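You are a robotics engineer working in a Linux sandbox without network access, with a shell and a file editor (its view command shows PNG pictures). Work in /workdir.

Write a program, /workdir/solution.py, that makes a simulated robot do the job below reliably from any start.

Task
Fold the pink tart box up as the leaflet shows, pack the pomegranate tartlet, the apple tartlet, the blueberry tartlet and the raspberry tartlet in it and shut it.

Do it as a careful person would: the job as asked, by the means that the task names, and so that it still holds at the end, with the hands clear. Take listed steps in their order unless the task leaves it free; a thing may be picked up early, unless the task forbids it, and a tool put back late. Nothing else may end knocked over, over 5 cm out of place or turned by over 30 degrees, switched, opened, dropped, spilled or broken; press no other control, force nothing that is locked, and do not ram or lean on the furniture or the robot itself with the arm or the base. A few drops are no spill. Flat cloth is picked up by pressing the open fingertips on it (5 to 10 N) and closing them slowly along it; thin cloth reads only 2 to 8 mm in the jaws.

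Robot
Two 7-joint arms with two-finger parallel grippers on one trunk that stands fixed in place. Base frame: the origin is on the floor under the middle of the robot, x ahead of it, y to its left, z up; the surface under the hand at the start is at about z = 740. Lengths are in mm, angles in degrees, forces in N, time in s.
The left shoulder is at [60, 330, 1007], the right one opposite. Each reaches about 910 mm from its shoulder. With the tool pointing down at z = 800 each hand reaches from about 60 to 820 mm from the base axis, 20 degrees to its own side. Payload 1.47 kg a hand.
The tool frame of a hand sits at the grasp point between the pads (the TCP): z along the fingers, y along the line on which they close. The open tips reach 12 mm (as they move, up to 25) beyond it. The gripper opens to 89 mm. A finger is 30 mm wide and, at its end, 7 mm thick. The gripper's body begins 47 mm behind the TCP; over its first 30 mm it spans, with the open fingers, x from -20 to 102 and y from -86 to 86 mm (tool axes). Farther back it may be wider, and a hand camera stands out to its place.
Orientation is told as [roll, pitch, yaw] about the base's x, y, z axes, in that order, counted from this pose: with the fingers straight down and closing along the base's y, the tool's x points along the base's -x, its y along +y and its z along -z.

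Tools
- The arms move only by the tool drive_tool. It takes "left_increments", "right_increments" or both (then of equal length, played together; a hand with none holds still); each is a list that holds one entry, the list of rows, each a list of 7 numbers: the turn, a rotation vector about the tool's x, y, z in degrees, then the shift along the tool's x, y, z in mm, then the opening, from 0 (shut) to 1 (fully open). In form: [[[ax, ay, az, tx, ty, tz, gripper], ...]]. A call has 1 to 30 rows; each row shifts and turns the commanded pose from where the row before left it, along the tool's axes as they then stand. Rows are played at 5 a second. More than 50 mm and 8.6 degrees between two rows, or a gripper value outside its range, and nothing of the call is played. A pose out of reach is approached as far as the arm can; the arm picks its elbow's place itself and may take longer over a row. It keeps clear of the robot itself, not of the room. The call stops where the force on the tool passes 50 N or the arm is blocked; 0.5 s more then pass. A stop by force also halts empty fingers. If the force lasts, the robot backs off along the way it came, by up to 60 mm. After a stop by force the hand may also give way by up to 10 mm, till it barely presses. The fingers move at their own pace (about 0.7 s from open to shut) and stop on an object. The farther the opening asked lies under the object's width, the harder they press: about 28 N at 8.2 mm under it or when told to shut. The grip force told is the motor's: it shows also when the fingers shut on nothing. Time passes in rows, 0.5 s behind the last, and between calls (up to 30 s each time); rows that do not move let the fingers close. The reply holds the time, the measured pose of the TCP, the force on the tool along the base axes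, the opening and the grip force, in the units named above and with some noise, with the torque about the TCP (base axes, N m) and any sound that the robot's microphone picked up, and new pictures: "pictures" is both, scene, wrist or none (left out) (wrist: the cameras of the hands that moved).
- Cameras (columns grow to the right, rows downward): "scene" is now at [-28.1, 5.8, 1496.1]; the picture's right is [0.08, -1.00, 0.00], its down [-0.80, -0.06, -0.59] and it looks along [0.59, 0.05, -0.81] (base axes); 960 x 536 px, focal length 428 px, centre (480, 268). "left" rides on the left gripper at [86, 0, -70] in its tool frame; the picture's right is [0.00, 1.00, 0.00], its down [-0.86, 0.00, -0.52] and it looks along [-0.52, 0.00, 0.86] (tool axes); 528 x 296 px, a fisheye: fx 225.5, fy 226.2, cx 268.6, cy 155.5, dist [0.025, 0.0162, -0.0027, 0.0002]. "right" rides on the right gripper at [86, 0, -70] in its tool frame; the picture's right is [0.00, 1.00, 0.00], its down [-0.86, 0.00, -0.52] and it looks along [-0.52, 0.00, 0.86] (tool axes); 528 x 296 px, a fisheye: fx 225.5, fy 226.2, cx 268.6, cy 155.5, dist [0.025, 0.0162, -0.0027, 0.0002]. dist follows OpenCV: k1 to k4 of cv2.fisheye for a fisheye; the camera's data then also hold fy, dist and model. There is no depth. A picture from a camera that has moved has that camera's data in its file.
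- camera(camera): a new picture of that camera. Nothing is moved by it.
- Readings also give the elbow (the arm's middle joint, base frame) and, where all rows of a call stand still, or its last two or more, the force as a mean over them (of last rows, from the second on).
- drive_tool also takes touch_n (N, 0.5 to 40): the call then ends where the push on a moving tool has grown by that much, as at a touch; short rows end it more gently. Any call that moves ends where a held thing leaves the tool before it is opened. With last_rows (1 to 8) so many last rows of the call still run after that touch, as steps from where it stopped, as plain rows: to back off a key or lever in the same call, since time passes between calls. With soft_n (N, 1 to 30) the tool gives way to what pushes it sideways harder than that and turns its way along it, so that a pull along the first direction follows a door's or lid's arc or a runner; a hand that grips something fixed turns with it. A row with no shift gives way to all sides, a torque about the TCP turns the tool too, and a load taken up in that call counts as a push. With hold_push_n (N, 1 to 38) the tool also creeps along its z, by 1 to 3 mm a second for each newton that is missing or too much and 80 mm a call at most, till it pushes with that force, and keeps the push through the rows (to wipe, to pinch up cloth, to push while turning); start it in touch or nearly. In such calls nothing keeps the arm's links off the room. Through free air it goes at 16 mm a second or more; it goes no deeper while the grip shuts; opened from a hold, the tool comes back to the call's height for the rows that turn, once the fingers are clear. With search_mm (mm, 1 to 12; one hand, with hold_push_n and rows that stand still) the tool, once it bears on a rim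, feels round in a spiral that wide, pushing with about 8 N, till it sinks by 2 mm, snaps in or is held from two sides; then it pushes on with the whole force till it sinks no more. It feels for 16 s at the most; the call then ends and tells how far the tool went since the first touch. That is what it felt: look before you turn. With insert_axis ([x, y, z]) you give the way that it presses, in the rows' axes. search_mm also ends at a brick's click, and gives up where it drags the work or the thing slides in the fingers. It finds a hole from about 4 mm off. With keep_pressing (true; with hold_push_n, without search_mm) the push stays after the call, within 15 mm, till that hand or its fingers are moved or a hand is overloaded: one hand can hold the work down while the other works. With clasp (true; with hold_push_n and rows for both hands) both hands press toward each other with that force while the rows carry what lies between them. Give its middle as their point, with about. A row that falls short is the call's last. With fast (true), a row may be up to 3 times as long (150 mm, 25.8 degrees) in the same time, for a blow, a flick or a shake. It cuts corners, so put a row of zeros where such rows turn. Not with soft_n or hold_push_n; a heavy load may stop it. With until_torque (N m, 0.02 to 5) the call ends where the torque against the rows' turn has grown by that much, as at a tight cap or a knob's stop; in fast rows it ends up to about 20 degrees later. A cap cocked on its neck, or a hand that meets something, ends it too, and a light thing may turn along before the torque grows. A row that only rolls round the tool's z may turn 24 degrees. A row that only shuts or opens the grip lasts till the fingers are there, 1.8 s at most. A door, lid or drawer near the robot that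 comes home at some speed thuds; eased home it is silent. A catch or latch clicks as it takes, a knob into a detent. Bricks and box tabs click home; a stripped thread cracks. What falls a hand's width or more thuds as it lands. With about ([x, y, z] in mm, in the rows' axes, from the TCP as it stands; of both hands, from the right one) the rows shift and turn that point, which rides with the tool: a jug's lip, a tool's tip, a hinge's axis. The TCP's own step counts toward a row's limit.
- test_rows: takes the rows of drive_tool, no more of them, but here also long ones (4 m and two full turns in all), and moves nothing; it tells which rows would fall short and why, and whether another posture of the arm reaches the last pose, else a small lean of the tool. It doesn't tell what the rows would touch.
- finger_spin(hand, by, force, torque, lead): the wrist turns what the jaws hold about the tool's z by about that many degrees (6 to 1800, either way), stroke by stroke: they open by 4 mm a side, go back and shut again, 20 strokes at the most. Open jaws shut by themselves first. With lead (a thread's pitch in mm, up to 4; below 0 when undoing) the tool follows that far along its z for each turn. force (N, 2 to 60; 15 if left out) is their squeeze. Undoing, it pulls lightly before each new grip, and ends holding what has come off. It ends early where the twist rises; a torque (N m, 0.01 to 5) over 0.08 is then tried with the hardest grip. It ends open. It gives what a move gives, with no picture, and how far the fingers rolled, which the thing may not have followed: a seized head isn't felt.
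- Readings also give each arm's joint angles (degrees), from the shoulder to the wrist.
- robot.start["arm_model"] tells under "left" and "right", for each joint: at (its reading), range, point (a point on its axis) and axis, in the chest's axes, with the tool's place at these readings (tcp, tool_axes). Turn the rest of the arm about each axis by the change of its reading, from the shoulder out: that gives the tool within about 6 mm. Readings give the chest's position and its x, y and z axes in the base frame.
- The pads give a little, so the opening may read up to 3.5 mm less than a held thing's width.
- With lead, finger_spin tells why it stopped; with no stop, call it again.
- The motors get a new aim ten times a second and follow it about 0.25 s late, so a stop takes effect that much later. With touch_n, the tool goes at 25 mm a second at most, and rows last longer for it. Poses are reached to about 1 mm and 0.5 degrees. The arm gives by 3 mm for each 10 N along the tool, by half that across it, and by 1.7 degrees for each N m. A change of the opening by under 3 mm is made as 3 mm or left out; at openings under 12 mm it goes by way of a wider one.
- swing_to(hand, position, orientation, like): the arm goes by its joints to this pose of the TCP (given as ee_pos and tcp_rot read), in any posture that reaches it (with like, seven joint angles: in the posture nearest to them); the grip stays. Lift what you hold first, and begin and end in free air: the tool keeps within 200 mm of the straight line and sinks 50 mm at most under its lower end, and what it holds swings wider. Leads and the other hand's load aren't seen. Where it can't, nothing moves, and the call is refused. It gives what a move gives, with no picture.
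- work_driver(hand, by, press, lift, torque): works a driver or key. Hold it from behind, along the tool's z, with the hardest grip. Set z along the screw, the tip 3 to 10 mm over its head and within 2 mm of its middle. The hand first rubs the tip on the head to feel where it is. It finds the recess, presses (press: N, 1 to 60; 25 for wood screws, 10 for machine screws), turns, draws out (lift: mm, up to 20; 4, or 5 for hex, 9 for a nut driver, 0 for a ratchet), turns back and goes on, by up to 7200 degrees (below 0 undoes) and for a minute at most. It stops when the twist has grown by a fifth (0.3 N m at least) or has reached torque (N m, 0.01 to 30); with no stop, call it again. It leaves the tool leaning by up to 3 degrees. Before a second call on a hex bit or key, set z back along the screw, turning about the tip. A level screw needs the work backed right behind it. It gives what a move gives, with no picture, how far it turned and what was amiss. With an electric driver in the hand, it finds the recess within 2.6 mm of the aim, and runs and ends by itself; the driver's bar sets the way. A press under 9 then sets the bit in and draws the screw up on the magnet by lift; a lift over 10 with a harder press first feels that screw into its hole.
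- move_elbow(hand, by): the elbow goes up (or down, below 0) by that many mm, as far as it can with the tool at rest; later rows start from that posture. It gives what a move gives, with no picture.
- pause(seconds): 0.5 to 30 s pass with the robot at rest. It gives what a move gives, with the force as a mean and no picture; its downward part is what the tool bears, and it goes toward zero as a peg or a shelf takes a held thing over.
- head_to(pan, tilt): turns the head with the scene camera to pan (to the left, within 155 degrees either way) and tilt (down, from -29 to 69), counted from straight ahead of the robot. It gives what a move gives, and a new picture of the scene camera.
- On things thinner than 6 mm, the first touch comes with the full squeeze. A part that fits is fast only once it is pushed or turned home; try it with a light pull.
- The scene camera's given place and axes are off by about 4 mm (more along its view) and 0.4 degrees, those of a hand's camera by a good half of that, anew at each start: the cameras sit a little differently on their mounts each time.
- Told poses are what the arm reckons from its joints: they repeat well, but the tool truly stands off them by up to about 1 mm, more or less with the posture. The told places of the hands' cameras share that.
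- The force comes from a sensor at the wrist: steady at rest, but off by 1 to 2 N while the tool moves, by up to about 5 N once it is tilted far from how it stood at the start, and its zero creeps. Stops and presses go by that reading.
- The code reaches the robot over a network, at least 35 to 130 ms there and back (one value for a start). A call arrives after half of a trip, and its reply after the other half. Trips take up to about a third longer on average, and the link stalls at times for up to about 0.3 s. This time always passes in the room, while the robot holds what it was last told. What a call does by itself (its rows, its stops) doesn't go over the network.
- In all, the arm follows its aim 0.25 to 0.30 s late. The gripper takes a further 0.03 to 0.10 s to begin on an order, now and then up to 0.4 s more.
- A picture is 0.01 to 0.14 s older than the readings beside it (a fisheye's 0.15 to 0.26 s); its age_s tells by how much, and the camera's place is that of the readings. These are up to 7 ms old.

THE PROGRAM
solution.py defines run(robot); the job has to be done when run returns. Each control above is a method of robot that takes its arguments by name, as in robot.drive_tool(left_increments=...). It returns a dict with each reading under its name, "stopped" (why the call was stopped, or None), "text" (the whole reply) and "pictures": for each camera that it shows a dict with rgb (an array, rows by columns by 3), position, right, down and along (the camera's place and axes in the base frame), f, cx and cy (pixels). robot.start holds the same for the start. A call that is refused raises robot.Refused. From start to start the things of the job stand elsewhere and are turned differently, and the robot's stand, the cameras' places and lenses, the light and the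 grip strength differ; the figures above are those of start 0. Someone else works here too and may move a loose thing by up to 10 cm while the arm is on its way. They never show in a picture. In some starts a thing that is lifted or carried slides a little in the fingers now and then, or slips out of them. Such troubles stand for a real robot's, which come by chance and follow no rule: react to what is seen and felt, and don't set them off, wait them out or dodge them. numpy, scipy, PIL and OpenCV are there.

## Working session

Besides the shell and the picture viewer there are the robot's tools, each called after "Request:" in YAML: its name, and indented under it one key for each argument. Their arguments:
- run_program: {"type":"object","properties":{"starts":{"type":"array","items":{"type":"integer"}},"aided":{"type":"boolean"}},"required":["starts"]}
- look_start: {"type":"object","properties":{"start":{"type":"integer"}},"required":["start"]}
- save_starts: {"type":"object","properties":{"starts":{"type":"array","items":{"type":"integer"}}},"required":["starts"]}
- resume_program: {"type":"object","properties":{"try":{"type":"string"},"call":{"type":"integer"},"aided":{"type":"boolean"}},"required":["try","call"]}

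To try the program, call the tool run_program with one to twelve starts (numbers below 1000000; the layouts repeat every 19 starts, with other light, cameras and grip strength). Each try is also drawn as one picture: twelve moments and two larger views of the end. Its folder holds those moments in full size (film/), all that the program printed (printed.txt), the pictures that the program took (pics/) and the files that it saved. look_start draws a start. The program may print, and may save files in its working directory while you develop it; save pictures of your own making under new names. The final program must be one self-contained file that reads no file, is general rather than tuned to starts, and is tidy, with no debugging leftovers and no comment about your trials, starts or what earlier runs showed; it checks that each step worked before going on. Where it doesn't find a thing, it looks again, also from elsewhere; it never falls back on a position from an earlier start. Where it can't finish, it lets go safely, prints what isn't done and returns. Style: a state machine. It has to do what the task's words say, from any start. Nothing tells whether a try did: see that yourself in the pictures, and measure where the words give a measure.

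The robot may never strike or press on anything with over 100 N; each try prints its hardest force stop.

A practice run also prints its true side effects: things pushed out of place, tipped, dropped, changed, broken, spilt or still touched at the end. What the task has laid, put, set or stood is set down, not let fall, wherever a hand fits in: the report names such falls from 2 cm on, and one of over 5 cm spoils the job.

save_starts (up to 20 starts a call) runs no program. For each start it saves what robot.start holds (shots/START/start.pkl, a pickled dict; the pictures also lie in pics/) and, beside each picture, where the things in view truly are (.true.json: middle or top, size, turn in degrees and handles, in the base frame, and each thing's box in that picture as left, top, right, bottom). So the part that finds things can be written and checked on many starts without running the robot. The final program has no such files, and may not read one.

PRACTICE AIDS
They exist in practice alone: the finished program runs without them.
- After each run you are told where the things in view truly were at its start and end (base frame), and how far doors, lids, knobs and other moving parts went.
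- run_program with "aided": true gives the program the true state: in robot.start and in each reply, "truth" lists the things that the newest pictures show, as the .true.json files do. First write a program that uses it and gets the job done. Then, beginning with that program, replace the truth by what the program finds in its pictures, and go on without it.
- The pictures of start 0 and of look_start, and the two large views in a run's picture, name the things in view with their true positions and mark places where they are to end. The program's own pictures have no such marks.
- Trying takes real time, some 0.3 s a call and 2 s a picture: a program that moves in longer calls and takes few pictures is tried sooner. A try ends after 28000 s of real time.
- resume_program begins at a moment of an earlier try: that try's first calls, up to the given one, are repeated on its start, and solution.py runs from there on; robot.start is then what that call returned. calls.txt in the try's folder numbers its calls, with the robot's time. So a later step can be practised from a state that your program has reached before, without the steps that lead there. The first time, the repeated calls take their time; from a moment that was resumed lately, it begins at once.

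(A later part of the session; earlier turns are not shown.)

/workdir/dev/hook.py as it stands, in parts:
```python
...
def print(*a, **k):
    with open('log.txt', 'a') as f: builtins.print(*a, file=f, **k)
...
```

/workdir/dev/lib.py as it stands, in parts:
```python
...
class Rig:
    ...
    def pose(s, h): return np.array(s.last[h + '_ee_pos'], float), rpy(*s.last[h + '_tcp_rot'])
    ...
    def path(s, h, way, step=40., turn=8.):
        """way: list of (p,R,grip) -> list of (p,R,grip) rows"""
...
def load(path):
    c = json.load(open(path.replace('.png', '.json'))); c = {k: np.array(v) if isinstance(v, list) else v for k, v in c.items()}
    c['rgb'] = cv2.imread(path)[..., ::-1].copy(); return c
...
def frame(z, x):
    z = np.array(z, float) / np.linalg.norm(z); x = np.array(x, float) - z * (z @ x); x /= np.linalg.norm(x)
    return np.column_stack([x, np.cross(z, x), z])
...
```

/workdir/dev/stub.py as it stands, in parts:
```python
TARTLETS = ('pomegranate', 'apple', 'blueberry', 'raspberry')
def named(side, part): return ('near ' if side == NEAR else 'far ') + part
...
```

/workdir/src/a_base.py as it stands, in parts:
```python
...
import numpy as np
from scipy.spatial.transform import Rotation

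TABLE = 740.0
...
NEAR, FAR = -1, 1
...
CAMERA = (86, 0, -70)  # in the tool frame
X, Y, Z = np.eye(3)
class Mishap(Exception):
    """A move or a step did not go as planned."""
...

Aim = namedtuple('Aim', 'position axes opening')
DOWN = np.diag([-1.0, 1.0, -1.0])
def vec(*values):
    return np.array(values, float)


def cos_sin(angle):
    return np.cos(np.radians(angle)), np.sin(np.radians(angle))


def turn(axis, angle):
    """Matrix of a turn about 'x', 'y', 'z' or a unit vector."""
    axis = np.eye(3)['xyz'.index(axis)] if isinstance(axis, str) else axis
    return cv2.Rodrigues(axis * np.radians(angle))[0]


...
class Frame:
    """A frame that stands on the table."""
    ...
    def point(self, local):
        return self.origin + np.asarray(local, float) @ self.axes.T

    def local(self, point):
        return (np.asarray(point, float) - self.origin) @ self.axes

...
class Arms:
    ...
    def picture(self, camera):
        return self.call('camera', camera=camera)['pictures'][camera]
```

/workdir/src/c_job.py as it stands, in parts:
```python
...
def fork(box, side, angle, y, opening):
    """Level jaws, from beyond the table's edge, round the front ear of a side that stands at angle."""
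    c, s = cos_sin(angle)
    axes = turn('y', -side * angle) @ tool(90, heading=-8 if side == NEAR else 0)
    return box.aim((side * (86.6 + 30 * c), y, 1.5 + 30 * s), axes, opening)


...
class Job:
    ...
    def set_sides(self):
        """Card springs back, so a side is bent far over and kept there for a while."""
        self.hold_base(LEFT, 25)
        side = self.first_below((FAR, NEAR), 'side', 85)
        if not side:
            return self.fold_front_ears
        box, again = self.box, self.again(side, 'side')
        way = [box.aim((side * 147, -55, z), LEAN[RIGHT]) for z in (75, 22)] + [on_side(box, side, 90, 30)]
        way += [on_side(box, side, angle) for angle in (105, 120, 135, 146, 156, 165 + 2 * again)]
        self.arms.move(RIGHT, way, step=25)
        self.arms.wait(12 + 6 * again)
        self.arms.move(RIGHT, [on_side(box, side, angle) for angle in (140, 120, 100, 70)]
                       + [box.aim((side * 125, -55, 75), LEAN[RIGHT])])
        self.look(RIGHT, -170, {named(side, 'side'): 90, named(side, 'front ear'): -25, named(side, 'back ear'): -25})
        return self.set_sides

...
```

View /workdir/v/a.png

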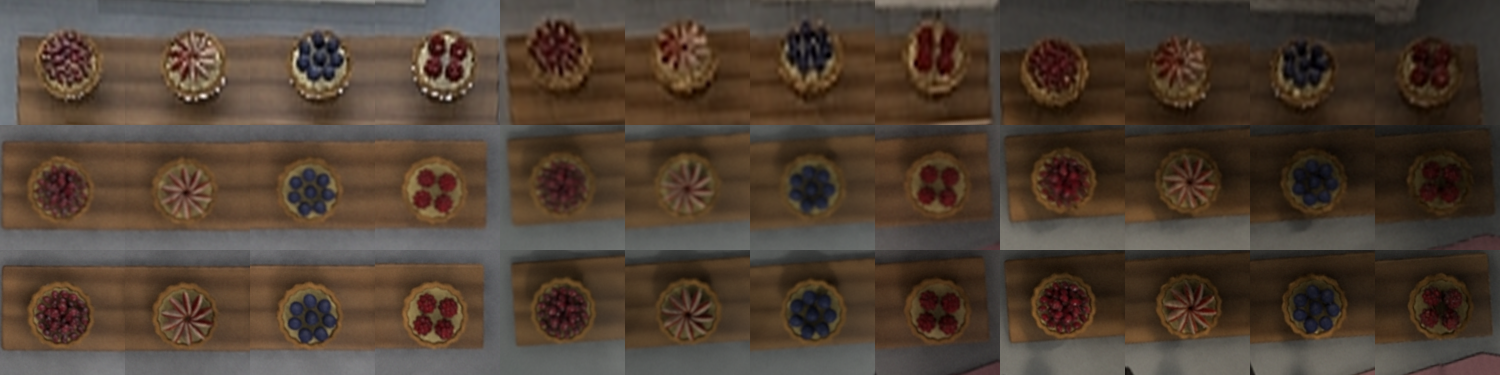

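```bash
cd /workdir && cat > src/b_vision.py <<'E'


# ---------------------------------------------------------------- the box as the leaflet draws it

TARTLETS = ('pomegranate', 'apple', 'blueberry', 'raspberry')
Panel = namedtuple('Panel', 'parent hinge outward outline')  # all as they lie in the flat blank


def named(side, part):
    return ('near ' if side == NEAR else 'far ') + part


def box_panels():
    def across(parent, *half):
        outline = [*half, *[(-x, y) for x, y in reversed(half)]]
        return Panel(parent, vec(0, half[0][1], 1.5), np.sign(half[0][1]) * Y, outline)

    panels = {
        'front': across(None, (87, -91.6), (87, -142.5)),
        'top': across('front', (86, -142.5), (86, -149.2)),
        'inner': across('top', (81, -149.2), (81, -197), (62, -197), (60, -200), (32, -200), (30, -197)),
        'back': across(None, (87, 91.6), (87, 142.7)),
        'lid': across('back', (82, 142.7), (82, 315.7)),
        'flap': across('lid', (80, 315.7), (80, 338), (76, 350), (66, 358)),
    }
    ear = ((89, 88.3), (136, 88.3), (136, 127), (125, 146.3), (89, 146.3))
    wing = ((82, 147), (97, 152), (110, 165), (124, 192), (124, 291), (82, 306))
    for s in (NEAR, FAR):
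        side = named(s, 'side')
        panels[side] = Panel(None, vec(s * 86.6, 0, 1.5), s * X,
                             [(s * 86.6, -88.3), (s * 137.6, -88.3), (s * 137.6, 88.3), (s * 86.6, 88.3)])
        panels[named(s, 'wing')] = Panel('lid', vec(s * 82, 0, 1.5), s * X, [(s * x, y) for x, y in wing])
        for end, part in ((-1, 'front ear'), (1, 'back ear')):
            panels[named(s, part)] = Panel(side, vec(0, end * 88.3, 1.5), end * Y, [(s * x, end * y) for x, y in ear])
    return panels


PANELS = box_panels()
BASE_OUTLINE = ((-86.6, -91.6), (86.6, -91.6), (86.6, 91.6), (-86.6, 91.6))


def box_plates(folds):
    """The mid-plane corners and the normal of every panel, in the box frame, lowest panel first."""
    placed = {None: (np.eye(3), np.zeros(3))}
    plates = [(np.array([(x, y, 1.5) for x, y in BASE_OUTLINE]), Z)]
    for name, (parent, hinge, outward, outline) in PANELS.items():
        axes, shift = placed[parent]
        fold = turn(vec(outward[1], -outward[0], 0), folds[name])
        axes, shift = placed[name] = axes @ fold, shift + axes @ (hinge - fold @ hinge)
        plates.append((np.array([(x, y, 1.5) for x, y in outline]) @ axes.T + shift, axes[:, 2]))
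    return sorted(plates, key=lambda plate: plate[0][:, 2].mean())


# ---------------------------------------------------------------- pictures

def project(picture, points):
    offsets = points - picture['position']
    x, y, z = (offsets @ vec(*picture[axis]) for axis in ('right', 'down', 'along'))
    radius = np.hypot(x, y) + 1e-9
    angle = np.arctan2(radius, z)
    if 'dist' in picture:
        spread = angle * np.polyval([*picture['dist'][::-1], 1], angle ** 2)
    else:
        spread = np.tan(np.minimum(angle, 1.5))
    return (picture['cx'] + picture['f'] * spread * x / radius,
            picture['cy'] + picture.get('fy', picture['f']) * spread * y / radius)


class TopView:
    """A picture resampled onto a level plane: rows run along the frame's X, columns along its Y."""

    def __init__(self, picture, frame, low, high, pitch, height=0.0):
        self.frame, self.low, self.pitch, self.height = frame, vec(*low), pitch, height
        self.eye = frame.local(picture['position'])
        x, y = np.meshgrid(np.arange(low[0], high[0], pitch), np.arange(low[1], high[1], pitch), indexing='ij')
        column, row = project(picture, frame.point(np.dstack([x, y, np.full_like(x, height)])))
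        rgb = np.asarray(picture['rgb'], np.float32)
        self.seen = (column > 1) & (row > 1) & (column < rgb.shape[1] - 2) & (row < rgb.shape[0] - 2)
        self.rgb = cv2.remap(rgb, column.astype(np.float32), row.astype(np.float32), cv2.INTER_LINEAR) + 4

    def pixels(self, points):
        """Column and row at which points of the frame appear."""
        scale = (self.eye[2] - self.height) / np.maximum(self.eye[2] - points[..., 2:], 30)
        return ((self.eye[:2] + (points[..., :2] - self.eye[:2]) * scale - self.low) / self.pitch)[..., ::-1]

    def place(self, row, column):
        return self.frame.point((*(self.low + self.pitch * vec(row, column)), self.height))

    def hide(self, hand):
        """Leaves out what a gripper covers, taking it as a string of balls."""
        hidden = np.zeros(self.seen.shape, np.uint8)
        ring = np.array([(*cos_sin(angle), 0) for angle in range(0, 360, 30)])
        fingers = [((0, s * hand.opening / 2, z), r) for s in (-1, 1) for z, r in ((12, 20), (-8, 23), (-28, 28))]
        for offset, radius in fingers + [((0, 0, z), 54) for z in range(-70, -330, -30)] + [(CAMERA, 35)]:
            centre = self.frame.local(hand.position + hand.axes @ offset)
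            ray = centre - self.eye
            if ray[2] < -0.6 * radius and np.linalg.norm(ray) > 1.5 * radius:
                rim = centre + radius * ring @ np.linalg.svd(ray[None])[2][[1, 2, 0]]
                cv2.fillConvexPoly(hidden, np.round(self.pixels(rim)).astype(np.int32), 1)
        self.seen &= hidden == 0

    def pinkness(self):
        """1 on the faces of the card, whatever the light; 0 on its cut edges and elsewhere."""
        red, green, blue = cv2.split(self.rgb)
        kernel = np.ones((2 * int(4 / self.pitch) + 1,) * 2, np.uint8)
        pink = (red + 0.8 * blue - 1.8 * green) / cv2.morphologyEx(red + green + blue, cv2.MORPH_CLOSE, kernel)
        pink[(red < 1.05 * green) | (red > 2.6 * green)] = 0
        card = pink[self.seen & (pink > 0.08)]
        level = np.median(card) if card.size else 1.0
        return np.clip((pink / level - 0.2) / 0.65, 0, 1)

    def draw(self, plates, pose):
        """The pinkness expected of a box that stands at pose (x, y, yaw) in the frame."""
        canvas = np.zeros(self.seen.shape, np.uint8)
        axes, origin = turn('z', pose[2]), vec(pose[0], pose[1], 0)
        for corners, normal in plates:
            corners, normal = corners @ axes.T + origin, axes @ normal
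            half = normal * 1.5 * np.sign((self.eye - corners[0]) @ normal)
            rear, face = np.round(16 * self.pixels(np.array([corners - half, corners + half]))).astype(np.int32)
            cv2.fillConvexPoly(canvas, cv2.convexHull(np.vstack([rear, face])), 0, cv2.LINE_AA, 4)
            cv2.fillPoly(canvas, [face], 255, cv2.LINE_AA, 4)
        return canvas


# ---------------------------------------------------------------- finding things

def search_box(picture, guess, folds, reach, turns):
    """The likeliest place of the box within reach of the guess, to a few millimetres."""
    view = TopView(picture, guess, (-240 - reach, -280 - reach), (240 + reach, 440 + reach), 4)
    pink = np.where(view.seen, view.pinkness() - 0.4, 0).astype(np.float32)
    plates, margin, best = box_plates(folds), int(reach / 4), (-np.inf,)
    for yaw in np.arange(-turns, turns + 1, 2.5):
        shape = view.draw(plates, (0, 0, yaw))[margin:-margin, margin:-margin].astype(np.float32)
        _, score, _, (column, row) = cv2.minMaxLoc(cv2.matchTemplate(pink, shape, cv2.TM_CCORR))
        best = max(best, (score / shape.sum(), row, column, yaw))
    _, row, column, yaw = best
    return Frame(*guess.point((4 * (row - margin), 4 * (column - margin), 0))[:2], guess.yaw + yaw)


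def fit_box(picture, guess, folds, free, hands=()):
    """Moves the box and its free folds till its drawing matches the picture.
    Returns the box's frame, its folds and the share of the drawing that the picture bears out."""
    view = TopView(picture, guess, (-230, -260), (230, 420), 1.25)
    for hand in hands:
        view.hide(hand)
    pink, seen = np.uint8(255 * view.pinkness()), np.uint8(view.seen)
    state = dict(folds, x=0.0, y=0.0, yaw=0.0)

    def drawing(trial):
        return view.draw(box_plates(trial), (trial['x'], trial['y'], trial['yaw']))

    def scan(direction, span, step):
        """Tries all steps along a direction; of equally good ones, the shortest wins."""
        steps = np.arange(-span, span + step / 2, step)
        trials = [{**state, **{key: state[key] + share * size for key, share in direction.items()}} for size in steps]
        misfits = [cv2.norm(drawing(trial), pink, cv2.NORM_L2SQR, seen) / 255 ** 2 for trial in trials]
        state.update(trials[np.argmin(misfits + 0.3 * np.abs(steps))])

    poses = [{'x': 1}, {'y': 1}, {'yaw': 0.4}, {'yaw': 0.4, 'x': 0.6}]
    bends = [{name: 1} for name in free]
    bends += [{PANELS[name].parent: share, name: -1} for name in free for share in (0.5, 1)
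              if PANELS[name].parent in free and 'ear' not in name]
    for shift, bend in ((12, 48), (6, 24), (3, 12), (1.5, 5)):
        for direction in poses:
            scan(direction, shift, shift / 6)
        for direction in bends:
            scan(direction, bend, np.sqrt(bend) / 3)
    drawn = view.seen & (drawing(state) > 128)
    borne_out = (pink[drawn] > 128).sum() / max(drawn.sum(), 8000)
    box = Frame(*guess.point((state['x'], state['y'], 0))[:2], guess.yaw + state['yaw'])
    return box, {name: state[name] for name in folds}, borne_out


def find_table(picture, box):
    """x of the table's near edge and y of its right edge: the corner of a bright quadrant."""
    x, y = box.origin[:2]
    view = TopView(picture, Frame(0, 0), (x - 320, y - 520), (x + 260, y + 400), 2)
    level = np.log(cv2.blur(view.rgb.sum(axis=2), (3, 3)))
    unsure = cv2.dilate(np.uint8((view.pinkness() > 0.5) | ~view.seen), np.ones((7, 7), np.uint8)) > 0
    rise = [np.where(unsure, 0.1, np.clip(np.roll(level, -1, axis) - np.roll(level, 1, axis), -0.6, 0.6))
            for axis in (0, 1)]
    corner = cv2.blur(rise[0], (200, 1), anchor=(0, 0)) + cv2.blur(rise[1], (1, 100), anchor=(0, 0))
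    row, column = np.unravel_index(np.argmax(corner[2:150, 2:230]), (148, 228))
    return view.place(row + 2, column + 2)[:2]


def find_tartlets(picture, centre, reach, floor):
    """Where each tartlet within reach of centre stands, if it is on a surface floor above the table.
    A tartlet is a disc of fruit in a yellow ring."""
    view = TopView(picture, Frame(*centre[:2]), (-reach - 30,) * 2, (reach + 30,) * 2, 1.5, floor + 21)
    red, green, blue = cv2.split(np.log(view.rgb))
    fruit, yellow = np.clip(red + blue - 2 * green, -0.3, 0.6), np.clip((red + green) / 2 - blue, 0, 0.6)
    across, along = np.mgrid[-18:19, -18:19] * view.pitch
    radius, bearing = np.hypot(across, along), np.arctan2(across, along)
    disc, ring = radius < 17.5, (radius > 20.5) & (radius < 26)
    mean = lambda image, part: cv2.filter2D(image, -1, np.float32(part / part.sum()))
    arcs = [ring & (np.cos(bearing - middle) > 0.7) for middle in np.arange(8) * np.pi / 4]
    closed = np.min([mean(yellow, arc) for arc in arcs], axis=0) > 0.3
    score = (mean(fruit, disc) - mean(fruit, ring)) * closed * (mean(np.float32(view.seen), ring) > 0.99)
    found = {}
    for _ in range(8):
        row, column = np.unravel_index(np.argmax(score[19:-19, 19:-19]), np.subtract(score.shape, 38)) + vec(19, 19).astype(int)
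        if score[row, column] < 0.15:
            break
        patch = np.s_[row - 18:row + 19, column - 18:column + 19]
        contrast = lambda image: image[patch][disc].mean() - image[patch][ring].mean()
        band = (radius > 8) & (radius < 17)
        fourfold = abs((green[patch] * np.exp(4j * bearing))[band].mean())
        DEBUG.append((view.place(row, column), score[row, column], contrast(red - blue), contrast(green), contrast(fruit), fourfold, fruit[patch][disc].std()))
        cv2.circle(score, (int(column), int(row)), 28, 0, -1)
    return found
DEBUG = []
E
cat > dev/vt1.py <<'E'
import sys,glob,pickle,json,time; sys.path.insert(0,'/workdir/dev'); import lib
exec(open('/workdir/src/a_base.py').read()+open('/workdir/src/b_vision.py').read())
np.set_printoptions(precision=2,suppress=True,linewidth=200)
def truth(l):
    T={}
    for c in ('scene','left','right'):
        for t in json.load(open(f'/workdir/shots/{l}/pics/000_{c}.true.json'))['things']: T[t['name']]=t
    return T
def scenes():
    for d in sorted(glob.glob('/workdir/runs/026_*')):
        yield int(d.split('start')[1]), lib.load(d+'/pics/005_scene.png')
if __name__=='__main__':
  for s,c in scenes():
    T=truth(s%19); b=T['pink tart box']; t0=time.time(); F=dict.fromkeys(PANELS,0.)
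    B=search_box(c,Frame(450,0),F,350,50); B2,_,q=fit_box(c,B,F,[])
    print(s,s%19,(B.origin-b['centre'])[:2],B.yaw-b['yaw'],(B2.origin-b['centre'])[:2],round(B2.yaw-b['yaw'],1),round(q,2),find_table(c,B2),round(time.time()-t0,1))
E
python3 dev/vt1.py
```

```text
100 5 [-4. -3.] -0.5 [-0.93 -4.62] -0.5 0.99 [ 203.07 -207.62] 0.3
102 7 [1. 1.] 0.0 [-0.56  0.38] -0.3 0.99 [ 204.44 -396.62] 0.3
105 10 [5. 4.] 0.0 [4.8  2.06] -0.3 0.99 [ 345.8  -247.94] 0.3
106 11 [-3. -1.] 2.5 [-4.01 -1.64] 0.6 0.99 [ 300.99 -250.64] 0.3
107 12 [ 15. -12.] 0.0 [14.15 -9.  ] 0.1 0.99 [ 219.15 -409.  ] 0.3
108 13 [-10.   0.] 0.5 [-11.1    0.18] 0.6 0.99 [ 294.9  -297.82] 0.3
109 14 [-7.  6.] -0.5 [-5.62  6.96] 0.5 0.99 [ 299.38 -347.04] 0.3
110 15 [1. 1.] 1.0 [-0.75  2.  ] 0.4 0.98 [ 204.25 -195.  ] 0.3
113 18 [3. 2.] 0.5 [2.59 0.82] -0.9 0.99 [ 207.59 -401.18] 0.3
95 0 [-11.  10.] -2.0 [-9.35 11.61] -0.4 0.99 [ 295.65 -338.39] 0.3
98 3 [ 7. -5.] 1.0 [ 6.11 -4.86] 0.2 0.99 [ 311.11 -355.86] 0.3
99 4 [-4.  1.] 0.5 [-3.15 -1.22] 0.3 0.98 [ 300.85 -248.22] 0.3
```

```bash
cd /workdir && cat > dev/vt2.py <<'E'
exec(open('/workdir/dev/vt1.py').read().split("if __name__")[0])
from collections import defaultdict
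S=defaultdict(list)
def go(kind,c,T,centre,reach):
    DEBUG.clear(); find_tartlets(c,centre,reach,8); n=0
    for d in DEBUG:
        e={k:(d[0]-T[k+' tartlet']['centre'])[:2] for k in TARTLETS if k+' tartlet' in T}
        k=min(e,key=lambda k:np.linalg.norm(e[k]))
        if np.linalg.norm(e[k])>30: k='none'; S[kind,k].append([0,0,*d[1:]])
        else: S[kind,k].append([*e[k],*d[1:]])
for s,c in scenes(): go('scene',c,truth(s%19),vec(650,0),450)
for l in range(19):
    P=pickle.load(open(f'shots/{l}/start.pkl','rb'))['pictures']; go('scene0',P['scene'],truth(l),vec(650,0),450)
for d in sorted(glob.glob('runs/028_*')):
    for tag,c,T in pickle.load(open(d+'/pics.pkl','rb')):
        if tag.split()[0] in('high','hover'): go(tag.split()[0],c,T,vec(*T[tag.split(' ',1)[1]]['centre']),130)
print('dx dy score r-b green fruit four std')
for k in sorted(S):
    a=np.array(S[k]); print(k,len(a),a.min(0),a.max(0))
E
python3 dev/vt2.py
```

```text
dx dy score r-b green fruit four std
('high', 'apple') 9 [-4.   -1.5   0.27 -0.21 -0.12  0.27  0.01  0.11] [ 6.    3.    0.35 -0.15  0.07  0.35  0.05  0.17]
('high', 'blueberry') 9 [-4.   -2.    0.32 -1.13 -0.64  0.32  0.02  0.13] [ 5.    3.    0.5  -0.78 -0.44  0.5   0.04  0.17]
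('high', 'pomegranate') 6 [-2.5  -1.    0.61 -0.18 -0.88  0.61  0.02  0.12] [ 6.5   3.    0.77  0.01 -0.65  0.77  0.05  0.17]
('high', 'raspberry') 6 [-2.5  -1.5   0.5   0.03 -0.71  0.5   0.16  0.32] [ 5.    2.    0.61  0.13 -0.62  0.61  0.29  0.35]
('hover', 'apple') 6 [-4.   -1.5   0.34 -0.18 -0.37  0.34  0.    0.18] [ 6.5   3.    0.4  -0.1  -0.19  0.4   0.04  0.24]
('hover', 'blueberry') 7 [-4.   -2.5   0.36 -1.04 -0.85  0.36  0.01  0.16] [ 5.    4.5   0.46 -0.86 -0.54  0.46  0.04  0.2 ]
('hover', 'pomegranate') 5 [-2.5  -1.    0.65 -0.17 -1.04  0.65  0.02  0.1 ] [ 5.5   3.    0.79  0.07 -0.78  0.79  0.07  0.17]
('hover', 'raspberry') 5 [-2.5  -6.    0.26 -0.06 -0.9   0.26  0.11  0.33] [14.5   2.    0.6   0.26 -0.4   0.6   0.3   0.39]
('scene', 'apple') 8 [-8.   -4.5   0.19 -0.08 -0.18  0.19  0.    0.12] [9.5  7.5  0.28 0.13 0.1  0.28 0.05 0.17]
('scene', 'pomegranate') 9 [-11.    -3.5    0.28  -0.08  -0.85   0.28   0.01   0.15] [ 9.   12.5   0.6   0.28 -0.19  0.6   0.07  0.22]
('scene', 'raspberry') 9 [-8.   -6.5   0.35  0.16 -0.89  0.35  0.19  0.22] [ 8.    6.    0.52  0.58 -0.48  0.52  0.36  0.26]
('scene0', 'apple') 13 [-3.   -9.    0.16 -0.08 -0.11  0.16  0.01  0.1 ] [11.    8.5   0.28  0.05  0.07  0.28  0.06  0.2 ]
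('scene0', 'pomegranate') 14 [-13.    -6.5    0.29  -0.11  -0.56   0.29   0.01   0.11] [ 8.5   9.    0.51  0.1  -0.23  0.51  0.07  0.24]
('scene0', 'raspberry') 15 [-5.5  -8.    0.15  0.16 -0.87  0.15  0.18  0.2 ] [10.5   9.    0.54  0.46 -0.43  0.54  0.34  0.28]
```

```bash
cd /workdir && python3 - <<'E'
s=open('src/b_vision.py').read()
i=s.index('def find_table(')
s=s[:i]+'''def remounted(picture, error):
    """The picture with its camera shifted by error[:3] and turned by error[3:], in its own axes."""
    axes = np.array([picture[axis] for axis in ('right', 'down', 'along')], float).T
    right, down, along = (axes @ Rotation.from_rotvec(error[3:], degrees=True).as_matrix()).T
    return dict(picture, position=picture['position'] + axes @ error[:3], right=right, down=down, along=along)


def mount_error(shots, box):
    """How a hand's camera sits off its told place, from pictures of the flat blank with the hand turned."""
    flat = dict.fromkeys(PANELS, 0.0)
    marks = np.array([(x, y, 3.0) for x in (-125, 0, 125) for y in (-150, -20, 110, 240)])
    observed = []
    for picture, hand in shots:
        frame = fit_box(picture, box, flat, [], [hand])[0]
        view = TopView(picture, frame, (-170, -240), (170, 400), 1.25, height=3)
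        view.hide(hand)
        drawing = np.float32(view.draw(box_plates(flat), (0, 0, 0)) / 255)
        try:
            match, warp = cv2.findTransformECC(drawing, np.float32(view.pinkness()), np.eye(3, dtype=np.float32),
                                               cv2.MOTION_HOMOGRAPHY, (3, 60, 1e-6), np.uint8(view.seen), 5)
        except cv2.error as error:
            raise Mishap('the blank does not match its drawing') from error
        spots = cv2.perspectiveTransform(view.pixels(marks)[None], warp)[0]
        observed.append(project(picture, np.array([view.place(row, column) for column, row in spots])))

    def misfit(values):
        points = Frame(*values[6:]).point(marks)
        pixels = [project(remounted(picture, values[:6]), points) for picture, _ in shots]
        return np.r_[np.ravel(np.subtract(pixels, observed)) / 0.4, values[:3] / 3, values[3:6] / 0.3]

    result = least_squares(misfit, np.r_[np.zeros(6), box.origin[:2], box.yaw])
    if np.linalg.norm(result.x[:3]) > 14 or np.abs(result.fun).max() > 8:
        raise Mishap('the blank did not lie still between two pictures')
    return result.x[:6]


def find_table(picture, corner, reach, hands=()):
    """The table's near right corner, as that of a bright quadrant, within reach of a guess."""
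    view = TopView(picture, Frame(*corner), (-reach, -reach), (reach + 260, reach + 400), 2)
    for hand in hands:
        view.hide(hand)
    level = np.log(cv2.blur(view.rgb.sum(axis=2), (3, 3)))
    unsure = cv2.dilate(np.uint8((view.pinkness() > 0.5) | ~view.seen), np.ones((7, 7), np.uint8)) > 0
    rise = [np.where(unsure, 0.05, np.clip(np.roll(level, -1, axis) - np.roll(level, 1, axis), -0.8, 0.8))
            for axis in (0, 1)]
    score = cv2.blur(rise[0], (200, 1), anchor=(0, 0)) + cv2.blur(rise[1], (1, 125), anchor=(0, 0))
    column, row = cv2.minMaxLoc(score[2:reach, 2:reach])[3]
    return view.place(row + 2, column + 2)[:2]


def find_tartlets(picture, centre, reach):
    """The middle of the foot of each tartlet within reach of centre. It shows as a disc of fruit in a yellow ring."""
    size, level = 24, 28
    view = TopView(picture, Frame(*centre[:2]), (-reach - 40,) * 2, (reach + 40,) * 2, 1.5, height=level)
    red, green, blue = cv2.split(np.log(view.rgb))
    fruit, yellow = np.clip(red + blue - 2 * green, -0.3, 0.6), np.clip((red + green) / 2 - blue, 0, 0.6)
    across, along = np.mgrid[-size:size + 1, -size:size + 1] * view.pitch
    radius, bearing = np.hypot(across, along), np.arctan2(across, along)
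    disc, band, ring, ground = (abs(radius - r) < width for r, width in ((0, 17.5), (12.5, 4.5), (23.3, 2.8), (33, 3)))

    def mean(image, part):
        return cv2.filter2D(image, -1, np.float32(part / part.sum()))

    arcs = [mean(yellow, ring & (np.cos(bearing - middle) > 0.7)) for middle in np.arange(8) * np.pi / 4]
    score = (mean(fruit, disc) - mean(fruit, ring)) * (np.median(arcs, axis=0) > 0.3)
    score = (score * (mean(np.float32(view.seen), ring) > 0.99))[size:-size, size:-size].copy()
    found = {}
    while score.max() > 0.15:
        column, row = cv2.minMaxLoc(score)[3]
        patch = np.s_[row:row + 2 * size + 1, column:column + 2 * size + 1]
        warmth, lightness = (image[patch][disc].mean() - image[patch][ring].mean() for image in (red - blue, green))
        fourfold = abs((green[patch] * np.exp(4j * bearing))[band].mean())
        if warmth < -0.45:
            name = 'blueberry'
        elif fourfold > 0.1:
            name = 'raspberry'
        else:
            name = 'pomegranate' if fruit[patch][disc].mean() > 0.33 else 'apple'
        floor = 8 if yellow[patch][ground].mean() > 0.3 else 0  # on the wooden board or not
        ray = view.place(row + size, column + size) - picture['position']
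        top = picture['position'] + ray * (1 + (floor + 21 - level) / ray[2])
        found.setdefault(name, vec(top[0], top[1], TABLE + floor))
        DEBUG.append((top, score[row, column], warmth, lightness, fruit[patch][disc].mean(), fourfold, yellow[patch][ground].mean()))
        cv2.circle(score, (column, row), 28, 0, -1)
    return found
DEBUG = []
'''
open('src/b_vision.py','w').write(s)
s=open('src/a_base.py').read()
s=s.replace("from scipy.spatial","from scipy.optimize import least_squares\nfrom scipy.spatial")
open('src/a_base.py','w').write(s)
E
sed -i 's/find_tartlets(c,centre,reach,8)/find_tartlets(c,centre,reach)/; s/green fruit four std/green fruit four ground/' dev/vt2.py; python3 dev/vt2.py
sed -i 's/find_table(c,B2)/find_table(c,B2.origin[:2]-(160,270),200)/' dev/vt1.py; python3 dev/vt1.py | cut -d' ' -f1,2,10-
```

```text
dx dy score r-b green fruit four ground
('high', 'apple') 9 [-3.3  -1.87  0.27 -0.22 -0.14  0.06  0.01  0.42] [ 5.73  3.28  0.36 -0.13  0.06  0.15  0.05  0.53]
('high', 'blueberry') 9 [-3.77 -1.31  0.32 -1.14 -0.64  0.12  0.01  0.4 ] [ 4.71  3.24  0.5  -0.78 -0.45  0.22  0.04  0.52]
('high', 'pomegranate') 6 [-1.8  -0.35  0.61 -0.18 -0.89  0.45  0.01  0.43] [ 6.26  3.3   0.77  0.02 -0.64  0.54  0.05  0.52]
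('high', 'raspberry') 6 [-2.25 -2.05  0.5   0.03 -0.72  0.27  0.16  0.39] [ 4.72  2.61  0.61  0.14 -0.62  0.34  0.29  0.48]
('hover', 'apple') 8 [ -5.76 -10.94   0.17  -0.3   -0.39   0.04   0.01   0.21] [ 6.29  3.15  0.41 -0.08 -0.03  0.17  0.08  0.48]
('hover', 'blueberry') 9 [-6.57 -4.42  0.16 -1.05 -0.84  0.07  0.    0.25] [ 4.45  4.58  0.46 -0.36 -0.23  0.26  0.04  0.46]
('hover', 'pomegranate') 6 [-3.14 -0.57  0.47 -0.16 -1.03  0.34  0.02  0.29] [ 6.41  6.98  0.78  0.04 -0.54  0.56  0.06  0.47]
('hover', 'raspberry') 6 [-6.79 -5.74  0.18 -0.29 -0.91  0.1   0.04  0.27] [ 4.85  2.67  0.6   0.13 -0.58  0.35  0.3   0.44]
('scene', 'apple') 10 [-8.48 -4.75  0.15 -0.04 -0.2   0.06  0.01  0.13] [17.45 12.64  0.28  0.28  0.05  0.2   0.06  0.4 ]
('scene', 'blueberry') 9 [-4.98 -5.03  0.17 -0.57 -0.8   0.13  0.01  0.2 ] [10.43  9.75  0.33 -0.39 -0.46  0.27  0.07  0.4 ]
('scene', 'none') 6 [ 0.    0.    0.16  0.09 -0.9   0.41  0.01  0.11] [ 0.    0.    0.31  0.91 -0.11  0.6   0.04  0.26]
('scene', 'pomegranate') 12 [-3.97 -8.38  0.27 -0.1  -0.85  0.28  0.01  0.12] [20.25 12.78  0.62  0.34 -0.23  0.51  0.05  0.41]
('scene', 'raspberry') 11 [-6.98 -6.94  0.32  0.14 -0.86  0.29  0.2   0.16] [17.59  9.37  0.52  0.54 -0.47  0.43  0.37  0.43]
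('scene0', 'apple') 17 [-2.22 -8.57  0.16 -0.01 -0.24  0.07  0.01  0.16] [19.17 10.36  0.3   0.22  0.14  0.24  0.06  0.41]
('scene0', 'blueberry') 17 [ 0.51 -8.36  0.18 -0.68 -0.78  0.11  0.    0.15] [21.65 11.23  0.37 -0.33 -0.51  0.32  0.07  0.41]
('scene0', 'none') 3 [ 0.    0.    0.24  0.56 -0.9   0.55  0.04  0.03] [ 0.    0.    0.28  0.92 -0.64  0.6   0.07  0.09]
('scene0', 'pomegranate') 17 [-4.37 -7.7   0.33 -0.09 -0.66  0.28  0.01  0.23] [18.03  9.58  0.53  0.18 -0.08  0.49  0.07  0.41]
('scene0', 'raspberry') 18 [ -3.25 -10.25   0.17   0.11  -0.88   0.11   0.15   0.16] [20.59 10.61  0.53  0.49 -0.45  0.44  0.31  0.41]
100 5 [ 195.07 -207.62] 0.3
102 7 0.99 [ 204.44 -398.62] 0.3
105 10 0.99 [ 345.8  -247.94] 0.3
106 11 [ 300.99 -250.64] 0.3
107 12 ] 0.1 0.99 [ 219.15 -411.  ] 0.3
108 13   0.18] 0.6 0.99 [ 294.9  -299.82] 0.3
109 14 0.5 0.99 [ 299.38 -347.04] 0.3
110 15 ] 0.4 0.98 [ 204.25 -195.  ] 0.3
113 18 [ 207.59 -401.18] 0.3
95 0 0.99 [ 295.65 -340.39] 0.3
98 3 0.2 0.99 [ 311.11 -355.86] 0.3
99 4 0.98 [ 300.85 -248.22] 0.3
```

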